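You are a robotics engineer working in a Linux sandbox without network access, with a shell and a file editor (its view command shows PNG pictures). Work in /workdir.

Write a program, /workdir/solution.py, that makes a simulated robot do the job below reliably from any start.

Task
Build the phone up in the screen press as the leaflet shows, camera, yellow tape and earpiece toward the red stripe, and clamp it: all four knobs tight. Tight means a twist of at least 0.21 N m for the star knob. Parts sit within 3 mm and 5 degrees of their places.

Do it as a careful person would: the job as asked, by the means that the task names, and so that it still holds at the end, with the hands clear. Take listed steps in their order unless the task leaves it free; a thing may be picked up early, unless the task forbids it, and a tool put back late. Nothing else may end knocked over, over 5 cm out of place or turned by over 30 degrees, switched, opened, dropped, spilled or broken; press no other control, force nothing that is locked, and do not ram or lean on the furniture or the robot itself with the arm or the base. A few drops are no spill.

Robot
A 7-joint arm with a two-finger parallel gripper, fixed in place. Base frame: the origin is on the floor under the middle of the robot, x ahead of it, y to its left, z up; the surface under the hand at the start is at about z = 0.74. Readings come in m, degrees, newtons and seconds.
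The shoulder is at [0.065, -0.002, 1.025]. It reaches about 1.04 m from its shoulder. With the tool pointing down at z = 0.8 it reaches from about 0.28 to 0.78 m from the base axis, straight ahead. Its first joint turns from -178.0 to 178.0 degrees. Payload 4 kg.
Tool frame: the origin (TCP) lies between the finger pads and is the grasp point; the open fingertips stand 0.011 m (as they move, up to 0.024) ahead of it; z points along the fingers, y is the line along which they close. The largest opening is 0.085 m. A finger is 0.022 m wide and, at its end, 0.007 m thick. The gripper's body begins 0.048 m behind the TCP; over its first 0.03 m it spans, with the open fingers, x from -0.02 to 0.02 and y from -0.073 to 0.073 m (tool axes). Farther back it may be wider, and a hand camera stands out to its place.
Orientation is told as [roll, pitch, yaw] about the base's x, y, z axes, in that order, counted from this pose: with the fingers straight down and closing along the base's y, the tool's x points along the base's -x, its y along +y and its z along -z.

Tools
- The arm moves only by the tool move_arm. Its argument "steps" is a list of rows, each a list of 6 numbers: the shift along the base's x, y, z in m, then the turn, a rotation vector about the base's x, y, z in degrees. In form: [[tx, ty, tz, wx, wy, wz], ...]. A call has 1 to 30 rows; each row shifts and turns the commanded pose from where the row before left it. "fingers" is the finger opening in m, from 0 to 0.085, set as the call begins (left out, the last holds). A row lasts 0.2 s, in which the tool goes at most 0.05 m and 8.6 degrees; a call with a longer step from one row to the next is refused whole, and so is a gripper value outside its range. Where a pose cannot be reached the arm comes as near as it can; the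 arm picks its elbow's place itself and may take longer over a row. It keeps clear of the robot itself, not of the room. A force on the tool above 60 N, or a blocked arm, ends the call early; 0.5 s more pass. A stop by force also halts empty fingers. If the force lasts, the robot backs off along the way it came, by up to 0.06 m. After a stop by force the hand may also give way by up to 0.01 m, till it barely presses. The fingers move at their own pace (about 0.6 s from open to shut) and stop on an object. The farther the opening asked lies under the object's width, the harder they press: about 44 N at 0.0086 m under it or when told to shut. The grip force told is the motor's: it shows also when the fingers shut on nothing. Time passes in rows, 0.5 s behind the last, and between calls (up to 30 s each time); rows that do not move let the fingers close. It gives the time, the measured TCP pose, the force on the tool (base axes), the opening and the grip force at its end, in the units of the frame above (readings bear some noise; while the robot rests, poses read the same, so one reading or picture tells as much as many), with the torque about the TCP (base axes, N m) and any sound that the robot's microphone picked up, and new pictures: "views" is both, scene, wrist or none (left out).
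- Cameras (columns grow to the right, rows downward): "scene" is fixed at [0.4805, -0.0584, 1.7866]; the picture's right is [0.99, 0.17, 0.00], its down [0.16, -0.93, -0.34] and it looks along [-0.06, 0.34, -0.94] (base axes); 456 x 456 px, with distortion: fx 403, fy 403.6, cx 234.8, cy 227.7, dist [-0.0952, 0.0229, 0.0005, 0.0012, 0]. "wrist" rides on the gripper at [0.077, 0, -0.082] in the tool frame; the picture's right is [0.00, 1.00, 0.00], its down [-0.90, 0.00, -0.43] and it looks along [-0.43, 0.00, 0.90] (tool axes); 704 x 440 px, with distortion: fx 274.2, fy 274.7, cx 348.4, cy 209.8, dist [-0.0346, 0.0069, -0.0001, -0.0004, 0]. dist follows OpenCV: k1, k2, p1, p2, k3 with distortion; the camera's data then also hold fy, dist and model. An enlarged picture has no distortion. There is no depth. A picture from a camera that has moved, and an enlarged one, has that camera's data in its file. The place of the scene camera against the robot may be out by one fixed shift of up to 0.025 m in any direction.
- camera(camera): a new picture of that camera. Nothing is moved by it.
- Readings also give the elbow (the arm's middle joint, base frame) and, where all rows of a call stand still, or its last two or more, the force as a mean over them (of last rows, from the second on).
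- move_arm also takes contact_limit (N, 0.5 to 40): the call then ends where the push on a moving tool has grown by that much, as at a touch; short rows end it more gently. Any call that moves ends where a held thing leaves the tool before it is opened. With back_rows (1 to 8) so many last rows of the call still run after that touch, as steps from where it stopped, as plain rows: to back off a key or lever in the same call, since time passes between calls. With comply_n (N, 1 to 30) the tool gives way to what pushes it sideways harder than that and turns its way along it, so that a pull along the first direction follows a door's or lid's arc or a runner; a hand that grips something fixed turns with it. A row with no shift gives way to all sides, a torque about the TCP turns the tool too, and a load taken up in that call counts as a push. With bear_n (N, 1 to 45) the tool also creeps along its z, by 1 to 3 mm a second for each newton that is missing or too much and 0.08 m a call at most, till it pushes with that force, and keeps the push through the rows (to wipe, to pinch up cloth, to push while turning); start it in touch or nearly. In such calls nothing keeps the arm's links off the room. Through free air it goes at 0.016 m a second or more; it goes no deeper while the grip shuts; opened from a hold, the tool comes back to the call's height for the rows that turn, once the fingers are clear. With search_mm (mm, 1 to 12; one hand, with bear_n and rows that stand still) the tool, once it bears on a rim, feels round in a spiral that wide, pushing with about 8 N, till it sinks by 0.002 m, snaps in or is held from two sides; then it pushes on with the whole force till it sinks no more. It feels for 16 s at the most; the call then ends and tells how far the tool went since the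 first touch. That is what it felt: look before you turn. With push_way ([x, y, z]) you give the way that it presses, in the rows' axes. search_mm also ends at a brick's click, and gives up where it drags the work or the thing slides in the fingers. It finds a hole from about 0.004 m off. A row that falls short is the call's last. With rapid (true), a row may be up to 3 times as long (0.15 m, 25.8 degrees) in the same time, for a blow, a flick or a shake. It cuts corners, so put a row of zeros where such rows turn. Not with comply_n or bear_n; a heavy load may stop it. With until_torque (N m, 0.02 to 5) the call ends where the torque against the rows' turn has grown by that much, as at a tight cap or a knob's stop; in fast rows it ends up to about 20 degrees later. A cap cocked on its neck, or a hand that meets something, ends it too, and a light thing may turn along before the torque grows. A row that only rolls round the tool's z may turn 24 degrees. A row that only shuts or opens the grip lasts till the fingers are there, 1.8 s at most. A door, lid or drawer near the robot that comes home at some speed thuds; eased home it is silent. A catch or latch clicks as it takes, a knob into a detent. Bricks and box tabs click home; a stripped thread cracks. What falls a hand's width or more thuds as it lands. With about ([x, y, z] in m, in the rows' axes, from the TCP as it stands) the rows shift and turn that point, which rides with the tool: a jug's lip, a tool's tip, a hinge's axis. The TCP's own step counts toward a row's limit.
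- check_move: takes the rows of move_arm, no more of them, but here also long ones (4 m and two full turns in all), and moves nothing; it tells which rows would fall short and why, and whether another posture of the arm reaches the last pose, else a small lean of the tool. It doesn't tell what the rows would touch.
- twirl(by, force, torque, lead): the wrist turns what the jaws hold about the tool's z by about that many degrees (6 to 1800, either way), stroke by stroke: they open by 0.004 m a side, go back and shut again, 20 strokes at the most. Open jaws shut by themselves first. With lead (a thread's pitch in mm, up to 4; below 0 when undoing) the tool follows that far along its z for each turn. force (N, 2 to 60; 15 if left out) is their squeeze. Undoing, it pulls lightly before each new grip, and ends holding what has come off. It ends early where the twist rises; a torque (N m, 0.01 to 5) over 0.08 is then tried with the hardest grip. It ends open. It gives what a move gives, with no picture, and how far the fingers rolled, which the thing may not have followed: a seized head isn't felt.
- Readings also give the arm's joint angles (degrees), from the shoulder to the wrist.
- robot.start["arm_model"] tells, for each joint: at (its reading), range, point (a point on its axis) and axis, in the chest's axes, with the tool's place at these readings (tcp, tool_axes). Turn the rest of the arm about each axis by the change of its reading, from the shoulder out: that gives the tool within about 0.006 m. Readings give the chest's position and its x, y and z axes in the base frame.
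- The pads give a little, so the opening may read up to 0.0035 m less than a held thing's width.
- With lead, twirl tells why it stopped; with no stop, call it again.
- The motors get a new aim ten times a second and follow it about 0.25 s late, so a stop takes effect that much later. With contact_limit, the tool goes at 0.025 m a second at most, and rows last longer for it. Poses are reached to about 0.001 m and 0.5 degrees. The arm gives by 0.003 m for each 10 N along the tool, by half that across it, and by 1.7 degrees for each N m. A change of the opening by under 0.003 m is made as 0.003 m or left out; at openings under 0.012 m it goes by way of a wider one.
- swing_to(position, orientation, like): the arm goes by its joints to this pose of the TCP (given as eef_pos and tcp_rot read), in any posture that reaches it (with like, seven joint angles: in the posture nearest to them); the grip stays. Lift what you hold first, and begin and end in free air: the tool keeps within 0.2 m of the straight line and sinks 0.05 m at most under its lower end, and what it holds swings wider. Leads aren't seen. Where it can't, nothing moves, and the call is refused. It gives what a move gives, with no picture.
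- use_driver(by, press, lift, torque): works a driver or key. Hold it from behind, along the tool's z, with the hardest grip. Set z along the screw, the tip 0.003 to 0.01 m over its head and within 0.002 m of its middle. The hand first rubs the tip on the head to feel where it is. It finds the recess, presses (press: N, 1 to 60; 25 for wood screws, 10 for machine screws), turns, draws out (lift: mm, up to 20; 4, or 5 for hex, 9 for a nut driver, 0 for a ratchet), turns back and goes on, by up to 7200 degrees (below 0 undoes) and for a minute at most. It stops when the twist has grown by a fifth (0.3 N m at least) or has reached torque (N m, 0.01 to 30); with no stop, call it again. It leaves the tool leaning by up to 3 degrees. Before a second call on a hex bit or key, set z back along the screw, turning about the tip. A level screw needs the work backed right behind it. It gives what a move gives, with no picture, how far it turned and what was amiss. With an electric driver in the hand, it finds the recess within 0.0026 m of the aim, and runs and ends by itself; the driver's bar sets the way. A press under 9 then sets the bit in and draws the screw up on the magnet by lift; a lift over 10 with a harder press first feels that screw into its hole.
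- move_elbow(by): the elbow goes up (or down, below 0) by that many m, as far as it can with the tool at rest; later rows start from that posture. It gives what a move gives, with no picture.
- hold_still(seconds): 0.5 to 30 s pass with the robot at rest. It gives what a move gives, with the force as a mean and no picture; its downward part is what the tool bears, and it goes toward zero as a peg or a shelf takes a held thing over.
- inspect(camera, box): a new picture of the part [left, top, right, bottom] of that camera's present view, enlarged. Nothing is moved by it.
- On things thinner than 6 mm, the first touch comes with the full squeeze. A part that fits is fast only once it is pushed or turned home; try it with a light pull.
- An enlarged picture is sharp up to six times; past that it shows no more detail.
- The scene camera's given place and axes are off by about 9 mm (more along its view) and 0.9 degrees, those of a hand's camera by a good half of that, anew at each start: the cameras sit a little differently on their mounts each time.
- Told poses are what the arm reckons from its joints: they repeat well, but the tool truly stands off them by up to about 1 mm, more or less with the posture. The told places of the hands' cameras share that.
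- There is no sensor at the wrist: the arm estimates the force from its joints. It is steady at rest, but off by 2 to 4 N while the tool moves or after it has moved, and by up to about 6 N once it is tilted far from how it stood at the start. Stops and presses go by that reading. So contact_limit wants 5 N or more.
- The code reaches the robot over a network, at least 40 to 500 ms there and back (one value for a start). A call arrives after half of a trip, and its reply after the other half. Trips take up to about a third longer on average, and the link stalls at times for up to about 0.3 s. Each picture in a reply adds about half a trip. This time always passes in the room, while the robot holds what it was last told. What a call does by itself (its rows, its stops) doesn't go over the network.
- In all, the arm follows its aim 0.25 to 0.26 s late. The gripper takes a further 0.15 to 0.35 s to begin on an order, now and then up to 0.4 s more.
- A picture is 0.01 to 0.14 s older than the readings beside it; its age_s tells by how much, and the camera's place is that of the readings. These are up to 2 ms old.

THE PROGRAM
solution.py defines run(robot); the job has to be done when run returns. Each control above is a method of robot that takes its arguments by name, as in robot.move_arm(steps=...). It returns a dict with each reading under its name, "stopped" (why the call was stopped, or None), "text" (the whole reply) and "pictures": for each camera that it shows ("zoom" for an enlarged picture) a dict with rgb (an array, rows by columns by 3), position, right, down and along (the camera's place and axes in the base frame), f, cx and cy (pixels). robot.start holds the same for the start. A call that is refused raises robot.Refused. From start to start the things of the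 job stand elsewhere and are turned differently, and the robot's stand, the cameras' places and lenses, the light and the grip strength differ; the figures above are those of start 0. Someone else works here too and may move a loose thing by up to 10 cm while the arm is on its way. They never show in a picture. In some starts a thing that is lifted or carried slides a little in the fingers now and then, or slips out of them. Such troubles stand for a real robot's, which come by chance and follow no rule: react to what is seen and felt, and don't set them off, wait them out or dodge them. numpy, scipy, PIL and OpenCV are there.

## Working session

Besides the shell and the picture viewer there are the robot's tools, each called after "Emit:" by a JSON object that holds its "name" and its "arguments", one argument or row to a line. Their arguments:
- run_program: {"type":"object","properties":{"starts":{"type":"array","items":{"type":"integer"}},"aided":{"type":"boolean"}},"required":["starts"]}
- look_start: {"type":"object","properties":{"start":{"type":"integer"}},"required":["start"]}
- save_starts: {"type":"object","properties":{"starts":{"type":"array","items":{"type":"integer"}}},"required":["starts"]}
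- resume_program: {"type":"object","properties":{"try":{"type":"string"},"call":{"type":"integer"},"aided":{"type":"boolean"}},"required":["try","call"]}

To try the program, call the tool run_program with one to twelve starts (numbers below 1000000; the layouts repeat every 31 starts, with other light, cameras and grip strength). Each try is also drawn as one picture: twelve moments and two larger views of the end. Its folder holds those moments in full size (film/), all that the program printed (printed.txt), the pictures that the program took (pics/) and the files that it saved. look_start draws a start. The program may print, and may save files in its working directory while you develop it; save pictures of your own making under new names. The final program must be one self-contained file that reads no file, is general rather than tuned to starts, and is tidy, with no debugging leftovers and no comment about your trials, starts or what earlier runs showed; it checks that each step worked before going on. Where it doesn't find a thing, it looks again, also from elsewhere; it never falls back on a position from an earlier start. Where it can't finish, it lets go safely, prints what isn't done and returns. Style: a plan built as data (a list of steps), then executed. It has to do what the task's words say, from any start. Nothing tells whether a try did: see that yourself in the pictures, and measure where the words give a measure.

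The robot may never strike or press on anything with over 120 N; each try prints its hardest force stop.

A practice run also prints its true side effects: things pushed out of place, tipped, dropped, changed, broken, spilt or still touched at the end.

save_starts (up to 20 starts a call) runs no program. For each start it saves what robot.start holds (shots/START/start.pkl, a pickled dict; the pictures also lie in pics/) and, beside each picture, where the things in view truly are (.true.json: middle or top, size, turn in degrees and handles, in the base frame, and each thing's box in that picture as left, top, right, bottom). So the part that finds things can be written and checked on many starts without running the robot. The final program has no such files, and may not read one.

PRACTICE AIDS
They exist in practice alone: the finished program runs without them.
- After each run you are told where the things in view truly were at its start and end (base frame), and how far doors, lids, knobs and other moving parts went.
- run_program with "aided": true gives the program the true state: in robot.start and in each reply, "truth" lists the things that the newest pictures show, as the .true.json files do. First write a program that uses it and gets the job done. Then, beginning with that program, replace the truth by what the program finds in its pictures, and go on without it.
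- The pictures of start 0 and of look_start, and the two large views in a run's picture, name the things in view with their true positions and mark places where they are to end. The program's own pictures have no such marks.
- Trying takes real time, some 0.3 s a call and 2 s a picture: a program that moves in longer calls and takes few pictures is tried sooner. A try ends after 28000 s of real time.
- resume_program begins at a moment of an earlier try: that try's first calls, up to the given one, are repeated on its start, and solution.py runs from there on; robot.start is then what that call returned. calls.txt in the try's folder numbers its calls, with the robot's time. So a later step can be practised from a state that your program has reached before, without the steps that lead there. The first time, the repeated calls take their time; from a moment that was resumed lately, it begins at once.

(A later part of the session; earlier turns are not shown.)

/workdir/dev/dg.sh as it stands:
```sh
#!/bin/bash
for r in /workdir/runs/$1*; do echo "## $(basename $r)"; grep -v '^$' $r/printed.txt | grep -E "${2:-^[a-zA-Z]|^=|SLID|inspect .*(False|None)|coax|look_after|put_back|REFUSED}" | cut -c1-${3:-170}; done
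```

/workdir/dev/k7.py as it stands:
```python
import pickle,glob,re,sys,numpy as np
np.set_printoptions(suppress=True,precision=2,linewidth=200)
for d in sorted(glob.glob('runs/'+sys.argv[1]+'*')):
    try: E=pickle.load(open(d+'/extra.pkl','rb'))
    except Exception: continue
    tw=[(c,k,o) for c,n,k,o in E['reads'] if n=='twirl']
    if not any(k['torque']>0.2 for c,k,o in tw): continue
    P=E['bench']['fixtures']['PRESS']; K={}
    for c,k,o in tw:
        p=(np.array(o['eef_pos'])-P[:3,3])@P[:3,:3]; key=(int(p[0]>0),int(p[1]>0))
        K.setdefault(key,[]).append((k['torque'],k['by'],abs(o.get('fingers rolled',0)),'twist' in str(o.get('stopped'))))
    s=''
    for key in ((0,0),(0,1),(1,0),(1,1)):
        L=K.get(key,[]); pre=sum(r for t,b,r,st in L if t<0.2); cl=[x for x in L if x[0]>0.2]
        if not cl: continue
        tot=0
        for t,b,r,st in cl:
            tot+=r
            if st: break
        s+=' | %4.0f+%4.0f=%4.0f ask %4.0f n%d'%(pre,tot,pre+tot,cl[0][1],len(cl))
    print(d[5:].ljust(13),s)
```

```bash
cd /workdir && cat src/45_recognise.py; cat dev/viz.py
```

```text
# ---------------------------------------------------------------- how a small part lies

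SMALL_PAINTS = {STOP: ('blue',), KNOB: ('plain', 'yellow'), SPACER: ('yellow',)}
SPINS = {STOP: np.arange(0, 360, 12), KNOB: np.arange(0, 60, 10), SPACER: [0]}

# The ways in which a part rests on a level top: which of its directions is up, and how
# many times, as a rule, it must be set down anew before it can be built in.
RESTS = {
    STOP: [((0, 0, 1), 0), ((-0.48, -0.48, 0.735), 0.3), ((-0.58, 0, 0.815), 0.1), ((0, -0.58, 0.815), 0.1),
           ((1, 0, 0), 1), ((0, 1, 0), 1), ((-1, -1, 0), 1), ((0, 0, -1), 2)],
    KNOB: [((0, 0, 1), 0), ((0, 0, -1), 2), ((0.77, 0, 0.64), 1), ((0.68, 0.39, 0.62), 1),
           ((1, 0, 0), 1), ((0.87, 0.5, 0), 1)],
    SPACER: [((0, 0, 1), 0), ((0, 0, -1), 0), ((1, 0, 0), 1)]}
CENTRES = {STOP: (2.1, 2.1, 5.8), KNOB: (0, 0, 12), SPACER: (0, 0, 5)}


def directions(count):
    """Evenly spread directions."""
    k = np.arange(count) + 0.5
    z, a = 1 - 2 * k / count, k * np.pi * (3 - np.sqrt(5))
    return np.vstack([Z, -Z, np.c_[np.sqrt(1 - z * z) * np.cos(a), np.sqrt(1 - z * z) * np.sin(a), z]])


@lru_cache(maxsize=None)
def attitudes(shape):
    """Evenly spread attitudes of a shape."""
    spins = np.array([turn(Z, spin) for spin in SPINS[shape]])
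    return np.vstack([aligning(Z, axis) @ spins for axis in directions(300)])


@lru_cache(maxsize=None)
def set_downs(shape):
    """Directions to have up as a part is let go.

    Each comes with the set-downs still needed, how far it tumbles, and how far off a worse outcome is.
    """
    first = ups = directions(1000)
    corners = shape.points - np.array(CENTRES[shape]) * MM
    for _ in range(300):
        feet = corners[(ups @ corners.T).argmin(1)]
        ups = unit(ups + 0.01 * unit(feet - (feet * ups).sum(1)[:, None] * ups))
    counts = np.array([rest_of(shape, pose(aligning(up, Z)))[1] for up in ups])
    result = []
    for k in np.r_[0, 1:len(first):2]:
        away = np.degrees(np.arccos(np.clip(first @ first[k], -1, 1)))
        count = counts[away < 14].max()
        result.append((first[k], count, angle(first[k], ups[k]), away[counts > count + 0.45].min(initial=90)))
    return result


def patch(shape, view, near, others):
    """The mask of the part's paint about a place in a picture, or None."""
    shares = paints(view, 1.5)
    mask = sum(shares[..., PAINTS.index(paint)] for paint in SMALL_PAINTS[shape]) > 0.5
    scale = view.scale(near)
    if shape is KNOB:
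        mask &= shares[..., PAINTS.index('table')] < 0.9
        grey = view.cover([(solid, T) for solid, T in others
                           if solid.tint != 'red' and solid not in TRAY.solids + RACK.solids])
        mask &= ~grey | (shares[..., PAINTS.index('dim')] + shares[..., PAINTS.index('yellow')] > 0.5)
        mask &= ~view.cover([(solid, T) for solid, T in others if solid.tint in ('dark', 'yellow')])
    mask &= ~view.cover(view.hand)
    mask = cv2.morphologyEx(np.uint8(mask), cv2.MORPH_CLOSE, disc(2.5 * MM * scale))
    mask = cv2.morphologyEx(mask, cv2.MORPH_OPEN, disc((6 if shape is KNOB else 2.5) * MM * scale))
    _, labels, stats, middles = cv2.connectedComponentsWithStats(mask)
    areas = stats[:, 4] / (scale * MM) ** 2
    off = np.linalg.norm(middles - view.project(near), axis=1) / scale
    fitting = [k for k in range(1, len(areas)) if areas[k] > 70 and off[k] < 0.022]
    return labels == min(fitting, key=lambda k: off[k]) if fitting else None


def outline_fit(shape, views, masks, near, turns):
    """For each attitude, the pose whose outlines come closest to the masks; the closest first."""
    normals, limits = [], []
    for view, mask in zip(views, masks):
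        rays = view.rays(cv2.convexHull(cv2.findNonZero(np.uint8(mask))))
        sight = unit(rays.mean(0))
        side = aligning(Z, sight) @ circle(0, 0, 1 / MM, 0, 20).T
        slopes = ((rays / (rays @ sight)[:, None]) @ side).max(0)
        normals.append(unit(side.T - slopes[:, None] * sight))
        limits.append(normals[-1] @ (view.eye - near))
    normals, limits = np.vstack(normals), np.concatenate(limits)
    corners = np.float32(shape.points[ConvexHull(shape.points).vertices] - shape.middle)
    gaps = limits - np.vstack([(np.float32(normals @ some) @ corners.T).max(2)
                               for some in np.array_split(turns, 1 + len(turns) // 300)])
    places = gaps @ normals @ np.linalg.inv(normals.T @ normals + 0.02 * np.eye(3))
    misfit = np.abs(gaps - places @ normals.T).mean(1)
    return [pose(turns[k], near + places[k] - turns[k] @ shape.middle) for k in np.argsort(misfit)[:400]]


def unlike(shape, poses, count, degrees):
    """The first few poses that differ from each other."""
    chosen = []
    for T in poses:
        gaps = (angle(T[:3, 2], other[:3, 2]) if shape is SPACER else apart(T, other)[1] for other in chosen)
        if len(chosen) < count and min(gaps, default=180) > degrees:
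            chosen.append(T)
    return chosen


def lowest(shape, T):
    points = apply(T, shape.points)
    return points[points[:, 2].argmin()]


def rest_of(shape, T):
    """The pose nearest to T in which the part would rest, and its count of set-downs."""
    ups = [(unit(up), count) for up, count in RESTS[shape]]
    if shape is not STOP:
        ups[2:] = [(unit(np.r_[T[2, :2], 0]), 1)]
    up, count = max(ups, key=lambda rest: rest[0] @ T[2, :3])
    R, middle = aligning(T[:3, :3] @ up, Z) @ T[:3, :3], apply(T, shape.middle)
    return pose(R, middle - R @ shape.middle), count


def canonical(shape, T):
    """A spacer looks the same either way up and at any spin: give it its z up and its y level."""
    if shape is not SPACER:
        return T
    R = turn(Z, heading(T[:3, 2] * np.sign(T[2, 2]))) @ turn(Y, min(angle(T[:3, 2], Z), angle(T[:3, 2], -Z)))
    return pose(R, apply(T, shape.middle) - R @ shape.middle)


def likeness(shape, T, views, masks):
    """How well a pose explains the masks and the paints in them, from 0 to 1."""
    shares = []
    for view, mask in zip(views, masks):
        cover = view.cover(placed(shape, T))
        shares.append((cover & mask).sum() / (cover | mask).sum())
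        if shape is KNOB:
            star, hub = view.cover(placed(shape, T)[:-1]), view.cover(placed(shape, T)[-1:])
            hub &= True if T[:3, 2] @ (view.eye - apply(T, [0, 0, 8.5 * MM])) < 0 else ~star
            brass = mask & (paints(view, 1.5)[..., PAINTS.index('yellow')] > 0.5)
            shares[-1] -= 0.5 * (brass ^ hub).sum() / cover.sum()
    return np.mean(shares)


def recognise(shape, views, near, ground, others):
    """The best fit of a small part to enlarged pictures, and its lead over the other ways to lie."""
    seen = [(view, patch(shape, view, near, others)) for view in views]
    seen = [(view, mask) for view, mask in seen if mask is not None]
    if len(seen) < 2:
        return Fit(np.eye(4), 0.0), 0.0
    views, masks = zip(*seen)

    def worth(result):
        foot = lowest(shape, result.T)
        afloat = max(abs(foot[2] - ground(foot)) / MM - 2, 0)
        afloat += 1.5 * (ground(foot) > ground(apply(result.T, shape.middle)))
        return (result.score + likeness(shape, result.T, views, masks)) / 2 - min(0.04 * afloat, 0.2)

    resting, thorough = [], len(views) > 2
    for up, _ in RESTS[shape]:
        turns = np.array([turn(Z, yaw) @ aligning(unit(up), Z) for yaw in range(0, 360, 3)])
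        if shape is not STOP and abs(up[2]) == 1:
            turns = turns[:20 if shape is KNOB else 1]
        guesses = unlike(shape, outline_fit(shape, views, masks, near, turns), 10 if shape is KNOB else 2, 7)
        guesses += [pose(R, near - R @ shape.middle) for R in turns[::4] if thorough]
        for T, level in product(guesses, {ground(near + 8 * MM * way) for way in (X, -X, Y, -Y)}):
            T = shifted(T, Z * (level - lowest(shape, T)[2]))
            resting.append(slide(shape, T, views, 18 if thorough else 7, others))
    resting = sorted(resting, key=lambda result: -result.score)[:30]
    resting.sort(key=lambda result: -result.score - 0.5 * likeness(shape, result.T, views, masks))
    starts = [result.T for result in resting[:8 if thorough else 4]]
    starts += [fit(shape, T, views, (4, 2), belief(T, (6, 6, 6), (40, 40, 40)), others, 0.1).T
               for T in unlike(shape, outline_fit(shape, views, masks, near, attitudes(shape)), 4, 28)]
    fine = [fit(shape, T, views, (1.5, 1, 0.7, 0.4), belief(T, (4, 4, 4), (15, 15, 15)), others, 0.4) for T in starts]
    best, *rest = sorted((Fit(result.T, worth(result)) for result in fine), key=lambda f: -f.score)
    rivals = [other.score for other in rest if 30 < angle(other.T[:3, 2], best.T[:3, 2]) < (150 if shape is SPACER else 181)]
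    return best, best.score - max(rivals, default=0)


import cv2,numpy as np,pickle,glob,os,sys
sys.path.insert(0,'/workdir/dev')
from mont import mont
def load(upto='99'):
    src=''.join(open(f).read() for f in sorted(glob.glob('/workdir/src/*.py')) if os.path.basename(f)[:2]<=upto)
    open('/workdir/dev/_sol.py','w').write(src)
    import importlib,_sol; importlib.reload(_sol); return _sol
def overlay(S,view,items,others=(),gamma=0.7,reach=None):
    im=np.ascontiguousarray((255*(view.rgb/255.)**gamma).astype('u1'))
    for shape,T in items:
        p,px,n,t=S.edges_in_view(shape,T,view,others)
        for a,b in zip(px,n):
            cv2.circle(im,tuple(np.int32(a*16)),14,(0,255,0),-1,cv2.LINE_AA,4)
        if reach:
            m=S.match(shape,T,view,reach*1e-3,others); e=m.errors(T)*m.scale
            for a,b,k,w in zip(px,n,e,m.weights):
                if w<0.15: cv2.circle(im,tuple(np.int32(a*16)),24,(255,0,255),-1,cv2.LINE_AA,4)
                else: cv2.line(im,tuple(np.int32(a*16)),tuple(np.int32((a-b*k)*16)),(255,0,0),1,cv2.LINE_AA,4)
    return im
def rectify(S,view,T,x0,x1,y0,y1,z,res=8,grid=10):
    xs=np.arange(x0,x1,1/res); ys=np.arange(y1,y0,-1/res); A,B=np.meshgrid(xs,ys)
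    im=view.sample(view.rgb,view.project(S.apply(T,np.stack([A,B,0*A+z],-1)*1e-3)))
    im=np.ascontiguousarray((255*(im/255.)**0.7).astype('u1'))
    if grid:
        for g in range(int(np.ceil(x0/grid))*grid,int(x1),grid):
            u=int(round((g-x0)*res)); im[::4,u]=(255,255,0); cv2.putText(im,str(g),(u+1,10),0,.35,(255,0,0))
        for g in range(int(np.ceil(y0/grid))*grid,int(y1),grid):
            u=min(int(round((y1-g)*res)),len(ys)-1); im[u,::4]=(255,255,0); cv2.putText(im,str(g),(0,u-1),0,.35,(255,0,0))
    return im
def views_of(S,L,mount=None):
    for l in L:
        if l['pic']['rgb'] is None: l['pic']['rgb']=cv2.imdecode(l['png'],1)
    out=[]
    for l in L:
        v=S.View(l['pic'],l['mount'] if mount is None else mount,S.white_balance(l['start_rgb']) if WB[0] else np.ones(3,'f4')); v.hand=[(h,l['T']) for h in S.hand_solids(l['opening'])]; out.append(v)
    return out
WB=[True]
def bench_of(S,d):
    b=S.Bench(np.array([.06,0,1.025])); b.level,b.outline=d['level'],d['outline']
    b.fixtures={getattr(S,k):v for k,v in d['fixtures'].items()}
    b.loose=[S.Thing(getattr(S,k),T,m) for k,T,m in d['loose']]; b.built=[S.Thing(getattr(S,k),T,m) for k,T,m in d['built']]
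    return b
def run_of(f):
    L,E=pickle.load(open(f+'/log.pkl','rb')),pickle.load(open(f+'/extra.pkl','rb'))
    for l in L: l['start_rgb']=E['start']['pictures']['wrist']['rgb']
    return L,E
COL=np.array([(0,140,120),(200,150,90),(0,0,255),(255,255,0),(255,0,0),(128,128,128),(127,127,127),(-128,-128,-128),(120,-100,120)],float)
def paint(S,ch): return np.ascontiguousarray(np.clip(np.dstack([ch.shares[p] for p in S.PAINTS])@COL,0,255).astype('u1')[::-1])
```

View /workdir/dev/m.png

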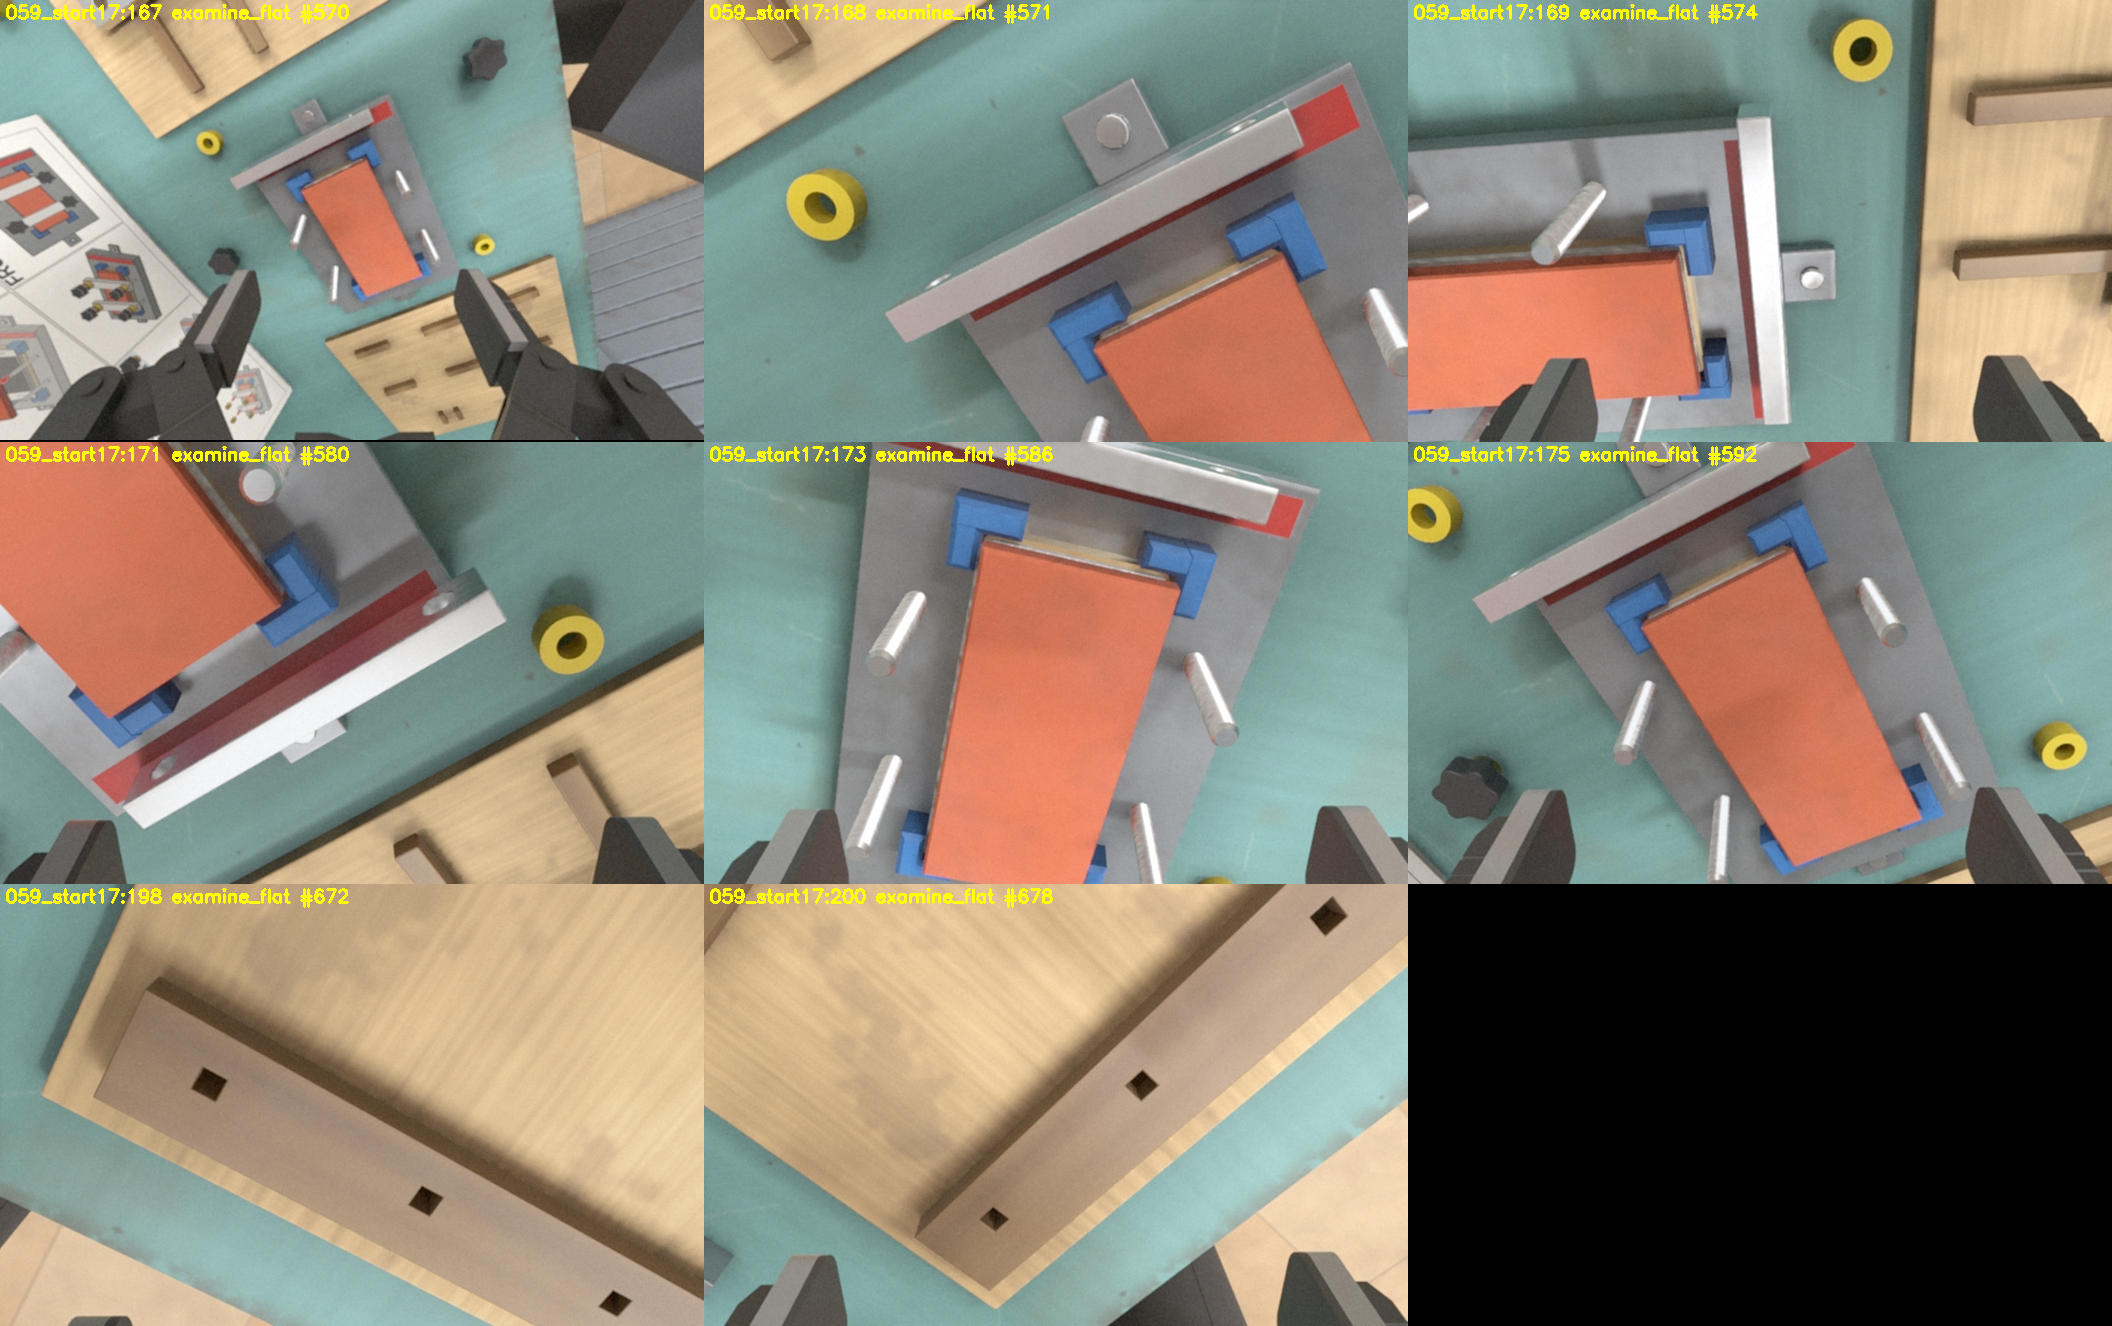

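```bash
cd /workdir && cat dev/k10.py; python3 dev/k10.py 2>&1 | tail -70
```

```text
import glob,re,sys,collections
C=collections.Counter()
for d in sorted(glob.glob('runs/0[2345]*')):
    try: t=open(d+'/printed.txt').read()
    except Exception: continue
    if 'def sabotage' in open(d+'/solution.py').read() or 'SEED=' in open(d+'/solution.py').read(): continue
    Ls=[l for l in t.split('\n') if l.strip()]; kind=ch=None
    for i,l in enumerate(Ls):
        m=re.match(r' examine_\w+ #\d+ p\d+ (\w+) True',l)
        if m: kind=m.group(1)
        if l.startswith(' choose'): ch=l.split(' ',4)[-1]
        if l.startswith(' pick'): C[kind,ch.split('+')[0]]+=1
        if 'left the tool' in l and 'one [' in l:
            nx=next((x for x in Ls[i:i+25] if re.match(r' examine_\w+ #\d+ p\d+ %s True'%kind,x)),'')
            print(d[5:],kind,str(ch)[:22],l.split('{')[0].strip(),re.search(r'one (\[.*?\])',l).group(1),re.search(r'op [\d.]+',l).group(0),'->',nx.split('True')[-1][:28])
print(sorted(C.items()))
021_start1 HOUSING w58+12 0>0 seat #307 swing_to [283.7 476.4 811.2] op 47.2 -> 
027_start1 STOP w30+6 2>2 down [580.7  #305 swing_to [538.  122.4 803.5] op 18.3 ->  [593.2  54.9 753.8] yaw 37.
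030_start4 STOP w30+12 2>2 down [680.1 #196 swing_to [680.3  41.6 794.5] op 22.4 ->  [668.3  23.2 754.8] yaw 20.
034_start1 HOUSING w58+12 0>0 seat #296 move_arm [144.1 496.9 785. ] op 48.0 ->  [144.8 498.3 756. ] yaw -42
034_start1 SPACER w19+12 0>0 seat #768 swing_to [610.2 170.4 834.7] op 9.4 ->  [609.1 170.7 748. ] yaw -77
034_start3 SPACER w19+12 20>20 seat #688 swing_to [761.3  86.3 823. ] op 9.9 ->  [770.3  72.3 747.5] yaw -73
035_start4 STOP w30+12 23>20 seat #529 swing_to [ 58.8 633.2 833. ] op 19.2 ->  [212.7 672.4 762.7] yaw 9.9
039_start14 BOARD None #706 move_arm [702.1  17.2 770.7] op 41.1 ->  [703.9  14.4 739.8] yaw -12
040_start12 STOP w30+12 23>20 seat #361 move_arm [640.9 -74.2 776.2] op 18.3 ->  [600.8 -83.  748.8] yaw 79.
040_start12 SPACER w19+12 0>0 seat #844 swing_to [635.1 193.7 835.3] op 9.4 ->  [643.6 182.1 747.9] yaw -18
040_start13 STOP w21+12 0>0 seat #74 swing_to [455.6 265.1 871.1] op 10.1 ->  [800.6  25.1 757.4] yaw -19
040_start13 STOP w21+6 10>1 down [ 80.9 #261 swing_to [ 68.6 541.  789.9] op 10.1 ->  [ 76.2 546.2 745.8] yaw 80.
040_start15 STOP w21+12 30>5 seat #233 move_arm [518.  374.  871.7] op 11.5 ->  [287.2 289.7 750.5] yaw 9.6
040_start17 STOP w21+12 0>0 seat #118 swing_to [359.2 293.  846.6] op 9.9 ->  [485.2  91.2 757.2] yaw 101
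041_start1 HOUSING w58+12 0>0 seat #305 swing_to [287.  476.4 836.6] op 49.5 ->  [291.2 474.2 762.1] yaw -44
041_start17 STOP w30+12 23>20 seat #360 swing_to [581.7 114.  849.4] op 21.2 ->  [597.5  58.5 753.9] yaw 55.
041_start4 STOP w30+12 2>42 down [553. #202 swing_to [770.8 -43.3 830. ] op 21.2 ->  [824.  -17.2 747. ] yaw -29
041_start4 STOP w30+6 25>20 seat #463 swing_to [355.  378.7 845.1] op 20.8 ->  [306.7 398.8 753.7] yaw -13
041_start4 STOP w30+12 10>34 down [ 25 #490 move_arm [316.7 386.1 851.8] op 30.0 ->  [310.2 369.6 754.5] yaw -15
046_start32 STOP w30+12 2>44 down [774. #393 move_arm [792.7  65.4 774.6] op 20.8 ->  [786.1  67.8 753.1] yaw -96
046_start38 HOUSING w58+12 0>0 seat #561 swing_to [381.  368.5 833.1] op 48.6 ->  [375.5 365.  766.5] yaw -42
052_start163 BAR w20+12 0>0 seat #576 swing_to [477.6 334.  850.7] op 11.2 ->  [513.1 299.7 743.2] yaw -37
052_start235 BAR w20+12 0>0 seat #741 swing_to [614.8 198.6 822.9] op 11.1 ->  [612.4 189.4 755.5] yaw -19
053_start1001 STOP w21+12 45>10 seat #218 swing_to [ 354.6  340.3 1040.9] op 11.7 ->  [721.7 114.6 755.1] yaw -14
054_start1001 SPACER w19+12 0>0 seat #738 swing_to [360.5 366.  800. ] op 9.4 ->  [358.1 364.8 741.3] yaw 78.
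054_start1006 BAR w20+12 0>0 seat #601 swing_to [588.5 335.4 823.8] op 11.2 ->  [596.9 331.7 758.2] yaw 173
054_start1009 STOP w30+12 23>20 seat #250 swing_to [604.6  30.7 859.6] op 21.2 -> 
054_start1023 SPACER w19+12 0>0 seat #774 swing_to [514.5 205.  835.9] op 9.2 ->  [462.1 243.5 740.3] yaw -17
059_start1009 STOP w30+12 23>20 seat #236 swing_to [602.3 108.4 948. ] op 26.4 ->  [564.6  86.1 761.4] yaw 100
059_start1040 SPACER w19+12 0>0 seat #819 swing_to [472.5 251.5 844.9] op 9.2 ->  [484.  243.3 748.4] yaw -82
059_start17 BAR w20+12 0>0 seat #547 swing_to [368.  333.  843.7] op 11.3 ->  [522.2 220.7 756.6] yaw 135
[(('BAR', 'w20'), 119), (('BATTERY', 'w50'), 3), (('BATTERY', 'w56'), 76), (('BOARD', 'w37'), 63), (('HOUSING', 'w58'), 73), (('KNOB', 'w28'), 297), (('PAD', 'w58'), 62), (('SCREEN', 'w58'), 65), (('SPACER', 'w19'), 236), (('STOP', 'w21'), 350), (('STOP', 'w23'), 10), (('STOP', 'w30'), 96)]
```

```bash
cd /workdir && cat dev/t9.py; cat dev/last.sh; cat dev/ed.py; cat dev/k8.py
```

```text
# stress: the harness itself lets parts go on the way, or sets them in off their seat
RNG=[None]; SEEN=Counter(); P_DROP,P_OFF=0.12,0.45
def _rng(w):
    if RNG[0] is None: RNG[0]=np.random.default_rng(int(abs(w.bench.press[0,3])*1e7)%100000+SEED)
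    return RNG[0]
_bring=Worker.bring
def bring(self,move):
    r=_rng(self); sh=self.held.shape; SEEN[sh]+=1
    if SEEN[sh,'d']<1 and r.random()<(P_DROP if sh in SMALL_PARTS else 0.5):
        SEEN[sh,'d']+=1; u=r.uniform(0,1.1 if sh in PHONE_PARTS else 1.0)
        G=move.gate@inv(self.held.T)
        if u>1:
            self.travel(G); H=shifted(move.goal,Z*(move.gate-move.goal)[2,3])@inv(self.held.T)
            self.arm.line(nudged(G,difference(H,G)*(u-1)*2),0.015)
        else:
            T=nudged(self.arm.T,difference(G,self.arm.T)*u)
            pts=self.hull(); obs=self.bench.firm()+self.bench.movable()
            while clearance(apply(T,pts),obs)<0.008: T=shifted(T,0.005*Z)
            if self.arm.chain.posture(T) is None: return _bring(self,move)
            self.travel(T)
        print('STRESS drop',NAMES[id(sh)],'#%d'%CALLS[0],'u %.2f'%u,show(inv(self.bench.press)@self.arm.T@self.held.T))
        self.arm.rows([REST]*3,fingers=min(self.held.width+0.008,0.085)); self.arm.rows([REST],fingers=max(self.held.width-SQUEEZE,0))
        raise Slip('stress')
    return _bring(self,move)
Worker.bring=bring
_set_in=Worker.set_in
def set_in(self,step,goal):
    r=_rng(self); sh=self.held.shape
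    if sh in PHONE_PARTS and not SEEN[sh,'o'] and r.random()<P_OFF:
        SEEN[sh,'o']+=1; a=r.uniform(0,360); d=r.uniform(2,3.5)*MM
        T,drop=self.line_up(step,goal); by=turn(Z,a)@X*d
        self.arm.shift(by); print('STRESS off',NAMES[id(sh)],'#%d'%CALLS[0],goal[:3,:3].T@by*1e3)
        return self.let_go(0.04*Z)
    return _set_in(self,step,goal)
Worker.set_in=set_in
SEED=1
#!/bin/bash
cd /workdir; date; N=$(ls runs | tail -1 | cut -c1-3); dev/dg.sh $N '^[a-zA-Z]{2}[^n]|^t |^done: clamp$|not done|inspect .*(False|None)|coax|dislodge|put_back|left the tool|Error' 200 | cut -c1-170 | head -120; python3 dev/k7.py $N
def sub(f,a,b,n=1):
    f='/workdir/src/'+f if not f.startswith(('/','dev')) else f
    s=open(f).read(); assert s.count(a)>=1,(f,a); assert n==0 or s.count(a)==n,(f,a,s.count(a)); open(f,'w').write(s.replace(a,b))
def between(f,a,b,new):
    f='/workdir/src/'+f if not f.startswith(('/','dev')) else f
    s=open(f).read(); assert s.count(a)==1,(f,a,s.count(a)); i=s.index(a); j=s.index(b,i+1) if b else len(s); open(f,'w').write(s[:i]+new+s[j:])
import pickle,glob,re,sys,numpy as np
np.set_printoptions(suppress=True,precision=2,linewidth=200)
H=[]
for d in sorted(sum((glob.glob('runs/%s*'%a) for a in sys.argv[1:]),[])):
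    try: E=pickle.load(open(d+'/extra.pkl','rb')); t=open(d+'/printed.txt').read()
    except Exception: continue
    R={c:(n,k,o) for c,n,k,o in E['reads']}
    ev=[(m.group(1),int(m.group(2))) for m in re.finditer(r'^ (pick|let_go) #(\d+)',t,re.M)]
    out=[]
    for (a,c0),(b,c1) in zip(ev,ev[1:]):
        if a=='pick' and b=='let_go':
            z=max(R[c][2]['eef_pos'][2] for c in range(c0,c1+1) if c in R and 'eef_pos' in R[c][2])-0.74; H.append(z)
            if z>0.15: out.append('#%d:%.0f'%(c0,z*1e3))
    print(d[5:],' '.join(out))
print(len(H),np.histogram(H,[0,.06,.08,.1,.12,.15,.2,.25,.5]))
```

```bash
cd /workdir && for f in mkres.py t5.py t6.py t7.py t8.py t10.py t11.py; do echo "--- $f"; cat dev/$f | cut -c1-240; done; head -c 300 dev/_state.py; sed -n 525,550p runs/059_start17/calls.txt | cut -c1-200
```

```text
--- mkres.py
# mkres.py RUN CALL -> dev/_state.py : state of the program at that call
import sys,pickle,base64,zlib,glob,re,os
import numpy as np
run=sorted(glob.glob('/workdir/runs/%s*'%sys.argv[1]))[0]; call=int(sys.argv[2])
L=pickle.load(open(run+'/log.pkl','rb')); E=pickle.load(open(run+'/extra.pkl','rb'))
n=int(re.search(r'start(\d+)',run).group(1))
st=E.get('start') or pickle.load(open('/workdir/shots/%d/start.pkl'%n,'rb'))
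st=dict(st); pic=dict(st['pictures']['wrist']); pic['rgb']=np.zeros_like(pic['rgb']); st['pictures']={'wrist':pic}
l=next((l for l in L if l['call']>call),L[-1])
d=dict(start=st,bench=dict(l['bench'],spots=E['bench']['spots']),held=l['held'],mount=l['mount'],call=call,offset=E['offset'],camera=E['camera'])
print(l['tag'],l['call'],l['held'] and l['held'][0],[t[0] for t in d['bench']['built']],[t[0] for t in d['bench']['loose']])
open('/workdir/dev/_state.py','w').write('''
import base64,zlib
STATE=pickle.loads(zlib.decompress(base64.b64decode(%r)))
def resumed(robot,width=None):
    spy=Spy(robot); spy.start=STATE['start']; w=W[0]=Worker(spy); b,d=w.bench,STATE['bench']; G=globals()
    b.level,b.outline,b.spots=d['level'],d['outline'],d['spots']
    b.fixtures={G[k]:v for k,v in d['fixtures'].items()}
    b.loose=[Thing(G[k],T,m) for k,T,m in d['loose']]; b.built=[Thing(G[k],T,m) for k,T,m in d['built']]
    w.arm.mount,w.arm.offset,w.arm.camera=STATE['mount'],STATE['offset'],STATE['camera']; CALLS[0]=STATE['call']; w.arm.rest(); w.arm.aim=w.arm.T
    if STATE['held']: w.held=Held(Thing(G[STATE['held'][0]],w.arm.T@STATE['held'][1],True),STATE['held'][1],width or w.arm.opening,w.arm.T)
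    return w
'''%base64.b64encode(zlib.compress(pickle.dumps(d))).decode())
--- t5.py
def run(robot):
    w=W[0]=Worker(Spy(robot)); arm=w.arm
    def free():
        arm.rest(); h=w.held; sh=SQUASHED_PAD if h.shape is PAD else h.shape; T=arm.T@h.T; ax=arm.T[:3,:3]
        v=arm.zoom(apply(T,sh.points),0.015)
        r=max((locate(sh,nudged(T,np.r_[0,0,-dz*MM,ax[:,1]*np.radians(a)]),[v],9,belief(T,(9,2,9),(2,15,2),ax),axes=ax.T[:2]) for dz in (0,4) for a in (-10,-5,0,5,10)),key=lambda r:r.score)
        H=inv(arm.T)@r.T; d=difference(H,h.T); return '%.2f %s %s op %.1f'%(r.score,d[:3]*1e3,np.degrees(d[3:]),arm.opening*1e3),H
    try:
        w.survey()
        for shape,deep in ((HOUSING,8),(SCREEN,6),(PAD,8),(BATTERY,7),(HOUSING,8),(SCREEN,6)):
            step=[s for s in PLAN if s.shape is shape][0]
            thing=w.find(shape); m=Chooser(arm.chain,w.bench,thing,step).choose(); m.grip=m.grip@pose(p=deep*MM*Z); T0=thing.T; w.pick(thing,m)
            A=arm.aim; B=shifted(w.bench.press@inv(w.held.T),0.07*Z)
            try:
                w.travel(B); print('  there',free()[0])
                w.travel(A); s,w.held.T=free(); print('  back ',s)
                arm.line(shifted(T0,MM*Z)@inv(w.held.T),0.005); w.let_go(); w.bench.loose.append(thing)
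            except Trouble as e:
                print('TROUBLE',e); w.held=None; arm.shift(0.05*Z); arm.fingers(0.085)
    except Trouble as e:
        print('TROUBLE',e)
    finally:
        save(bench=dump_bench(w.bench),mount=w.arm.mount); print('\n'*3000)
--- t6.py
def run(robot):
    w=W[0]=Worker(Spy(robot)); arm=w.arm
    e=lambda T: '%s %s'%(np.round(difference(arm.T,T)[:3]*1e3,2),np.round(np.degrees(difference(arm.T,T)[3:]),2))
    try:
        for yaw in (-45,45,135):
            T=pose(turn(Z,yaw)@DOWN,(0.33,0.43,0.90))
            arm.swing(T,arm.chain.posture(T)); print('swing',yaw,e(T))
            for k in range(4):
                arm.still=False; arm.rest(); print('  rest',e(T))
            arm.note(arm.robot.hold_still(seconds=5)); print('  rest5',e(T))
            for k in range(6):
                arm.shift(-2.5*MM*Z,1.3*MM); a=e(arm.aim); arm.rest(); print('  down',a,'|',e(arm.aim))
            arm.note(arm.robot.hold_still(seconds=5)); print('  rest5',e(arm.aim))
            G=arm.aim
            for k in range(8):
                G=shifted(G,-1.5*MM*Z); d=difference(G,shifted(arm.T,-1.5*MM*Z))
                arm.line(nudged(shifted(arm.aim,-1.5*MM*Z),0.6*d),1.3*MM); arm.rest(); print('  servo',e(G),'aim',np.round(difference(arm.aim,G)[:3]*1e3,2))
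    finally:
        print('\n'*3000)
--- t7.py
def run(robot):
    w=resumed(robot); arm=w.arm; P=w.bench.press
    def pr(tag): print(tag,show(inv(P)@arm.T@w.held.T),'lag',(P[:3,:3].T@(arm.T-arm.aim)[:3,3])*1e3,'F',P[:3,:3].T@arm.force,'M',arm.reading['wrist_torque'],'op',arm.opening)
    try:
        step=PLAN[-1]
        thing=w.find(KNOB); m=Chooser(arm.chain,w.bench,thing,step).choose(); print(m.grip)
        w.pick(thing,m); w.bring(step,m.goal); g=w.sight(step,m.goal); w.regard()
        arm.settle(shifted(g@inv(w.held.T),11*MM*Z)); pr('settled')
        for k in range(7):
            arm.shift(-1*MM*Z,1.3*MM); arm.rest(); pr('down')
        arm.zoom(apply(g,rect(-22,22,-22,22,10)))
        for k in range(5):
            o=arm.note(arm.robot.twirl(by=720,force=15,torque=0.3,lead=1.25)); arm.aim=arm.T; print(o['text']); pr('twirl')
            arm.zoom(apply(g,rect(-22,22,-22,22,10)))
        arm.shift(0.04*Z)
    finally:
        save(bench=dump_bench(w.bench),mount=w.arm.mount); print('\n'*3000)
--- t8.py
def run(robot):
    w=resumed(robot); arm=w.arm; b=w.bench; P=b.press
    seats=[P@KNOBS.seats[k] for k in (0,2,1,3)]
    def truth(T):
        arm.picture(); t=[t for t in arm.robot.truth if 'knob' in t['name']]
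        t=min(t,key=lambda t:gap(t['centre'],T[:3,3])); return (t['yaw'],t['centre'][2]) if gap(t['centre'],T[:3,3])<.01 else None
    def go(S0,up):
        T=pose(turn(Z,heading(w.outward(S0[:3,3]))-90+30)@DOWN,apply(S0,[0,0,up*MM+fingertip(0.0285)]))
        arm.fingers(0.042); w.travel(shifted(T,0.03*Z)); print('knob',truth(S0)); arm.line(T,0.005,contact_limit=10)
    try:
        for S0 in seats:
            go(S0,7)
            for _ in range(3):
                if w.twirl(800,0.08)[0]: break
                if _==0: break
            arm.shift(0.03*Z)
        for rnd in range(2):
          for S0 in seats[1:]+seats[:1]:
            go(S0,5)
            arm.rest(); print('open',arm.reading['wrist_torque'],truth(S0))
            arm.fingers(0); print('shut',arm.reading['wrist_torque'],arm.opening,arm.reading['gripper_force'],truth(S0))
            for k in range(16 if rnd==0 else 6):
                arm.rows([[0,0,0,0,0,-7]]*(2 if rnd==0 else 1)+[REST]*3); r=arm.reading
                print('  roll','yaw %.1f'%r['tcp_rot'][2],'j',r['joint angles'][2::4],'M',r['wrist_torque'],'op %.1f'%(arm.opening*1e3),r['gripper_force'],truth(S0) if S0 is not seats[0] else '')
            arm.fingers(0.042); print('open',arm.reading['wrist_torque'],truth(S0))
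            arm.shift(0.03*Z)
    except Exception:
        import traceback; print('CRASH',traceback.format_exc())
    finally:
        save(bench=dump_bench(w.bench),mount=w.arm.mount); print('\n'*3000)
--- t10.py

def run(robot):
    w=resumed(robot); t0=_time.time()
    try:
        step=PLAN[1]; th=w.find(STOP); print('move',Chooser(w.arm.chain,w.bench,th,step).choose() is not None,'way',w.bench.way_out(th)*1e3)
        w.dislodge(th); w.do(step); print('DONE')
    except Exception:
        import traceback; print('CRASH',traceback.format_exc())
    finally:
        save(bench=dump_bench(w.bench),mount=w.arm.mount,offset=w.arm.offset,camera=w.arm.camera); print('\n'*3000)
--- t11.py

def run(robot):
    w=resumed(robot,0.0368); arm=w.arm; b=w.bench
    def tipz(): return (arm.T[2,3]-fingertip(arm.opening)-b.level)*1e3
    def rep(s): arm.rest(); print('  ',s,'tip %.2f op %.1f'%(tipz(),arm.opening*1e3),'F',arm.force,'grip',arm.reading['gripper_force'])
    def again():
        th.fallen=True; th.T=flat(*th.T[:2,3],b.level,heading(th.T[:3,0]))
        if th not in b.loose: b.loose.append(th)
        w.examine_flat(th)
    def pinch(name,axis,width,play,tips,middle=0,lean=0):
        print('==',name)
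        g=grips_at(axis,turn(axis,lean)@-Z,np.array([middle*np.abs(np.cross(axis,Z))+tips*Z]),width,[0])
        T=min((th.T@p for p in g.poses),key=lambda T:abs(arm.chain.posture(T)[6]) if arm.chain.posture(T) is not None else 999)
        T=shifted(T,Z*11*MM*abs(np.sin(np.radians(lean))))
        arm.fingers((width+play)*MM); w.travel(shifted(T,0.03*Z)); arm.line(shifted(T,0.004*Z),0.01); arm.settle(shifted(T,0.004*Z),0.3*MM); arm.line(T,1*MM); rep('down')
        arm.fingers((width-9)*MM); rep('shut'); arm.shift(0.015*Z,0.003); rep('up'); arm.zoom(apply(th.T,BOARD.points),0.02)
        arm.line(shifted(T,0.002*Z),0.003); arm.fingers((width+8)*MM); arm.shift(0.04*Z); again()
    try:
        th=w.held.thing
        sp=[p for p,s in b.spots if s>0.055 and b.ground(p)==b.level]; p=min(sp,key=lambda p:b.awkwardness(p,0.1)); print('spot',p)
        goal=flat(p[0],p[1],b.level+0.007,heading(th.T[:3,0])+heading(w.outward(p))-heading(w.outward(th.middle)))
        w.set_down(goal); again()
        for name,pt in (('table',[-35,0,0]),('shield',[-5,0,0])):
            T=pose(turn(Z,heading(th.T[:3,0]))@DOWN,apply(th.T,np.array(pt)*MM)+Z*(fingertip(0)+0.008)); 
            if arm.chain.posture(T) is None: T=T@flat(0,0,0,180)
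            arm.fingers(0); w.travel(shifted(T,0.03*Z)); arm.line(T,0.01); rep(name)
            for k in range(5): arm.shift(-0.002*Z,0.001); rep(name)
            arm.shift(0.04*Z)
        again()
        pinch('shield Y tips 1.0',Y,44,3,1.0,-5)
        pinch('shield Y tips 0',Y,44,3,0,-5)
        pinch('edge Y tips 0',Y,50,4,0)
        pinch('edge Y tips -1',Y,50,4,-1)
        pinch('edge X tips -0.5',X,36.8,4,-0.5)
        pinch('edge X tips -1.5',X,36.8,4,-1.5)
    except Exception as e:
        import traceback; print('CRASH',traceback.format_exc())
    finally:
        save(bench=dump_bench(w.bench),mount=w.arm.mount,offset=w.arm.offset,camera=w.arm.camera); print('\n'*3000)
_note=Arm.note
def note(self,reading,still=False):
    try: return _note(self,reading,still)
    except Slip: print('   SLIP'); return reading
Arm.note=note

import base64,zlib
STATE=pickle.loads(zlib.decompress(base64.b64decode('eJzt3XmcjfX7x/HB2JdUaKEs2fc9fOMeJqZs2SqFGOYwozHDLHaaElEnW4dQ4VuklKWiEHNkCYUSZSu7GTspS1J+Z5Zr6us7c801jd/j93j8Hq/nHzXO8j73uc/nuj7n3Oe+7xPnP+1qbr9kozyV3bmjY4KjYjxJf+aNjokcONAV4mnv9o9xDY3xdH02h59fTJMytWvWLuBy9e05MDK6SZlutWvWrV2nfnX525 867.2 s inspect
526 867.5 s inspect
527 869.8 s swing_to
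528 871.1 s hold_still
529 871.3 s camera
530 871.7 s inspect
531 879.8 s swing_to
532 881.0 s hold_still
533 881.2 s inspect
534 884.1 s move_arm
535 885.0 s move_arm
536 891.4 s swing_to
537 892.7 s hold_still
538 892.9 s inspect
539 894.9 s move_arm
540 896.8 s move_arm
541 898.2 s move_arm
542 899.1 s move_arm
543 900.4 s hold_still
544 900.6 s inspect
545 902.4 s move_arm
546 903.7 s move_arm
547 905.6 s swing_to
548 907.0 s move_arm
549 907.9 s move_arm
550 910.2 s move_arm
```

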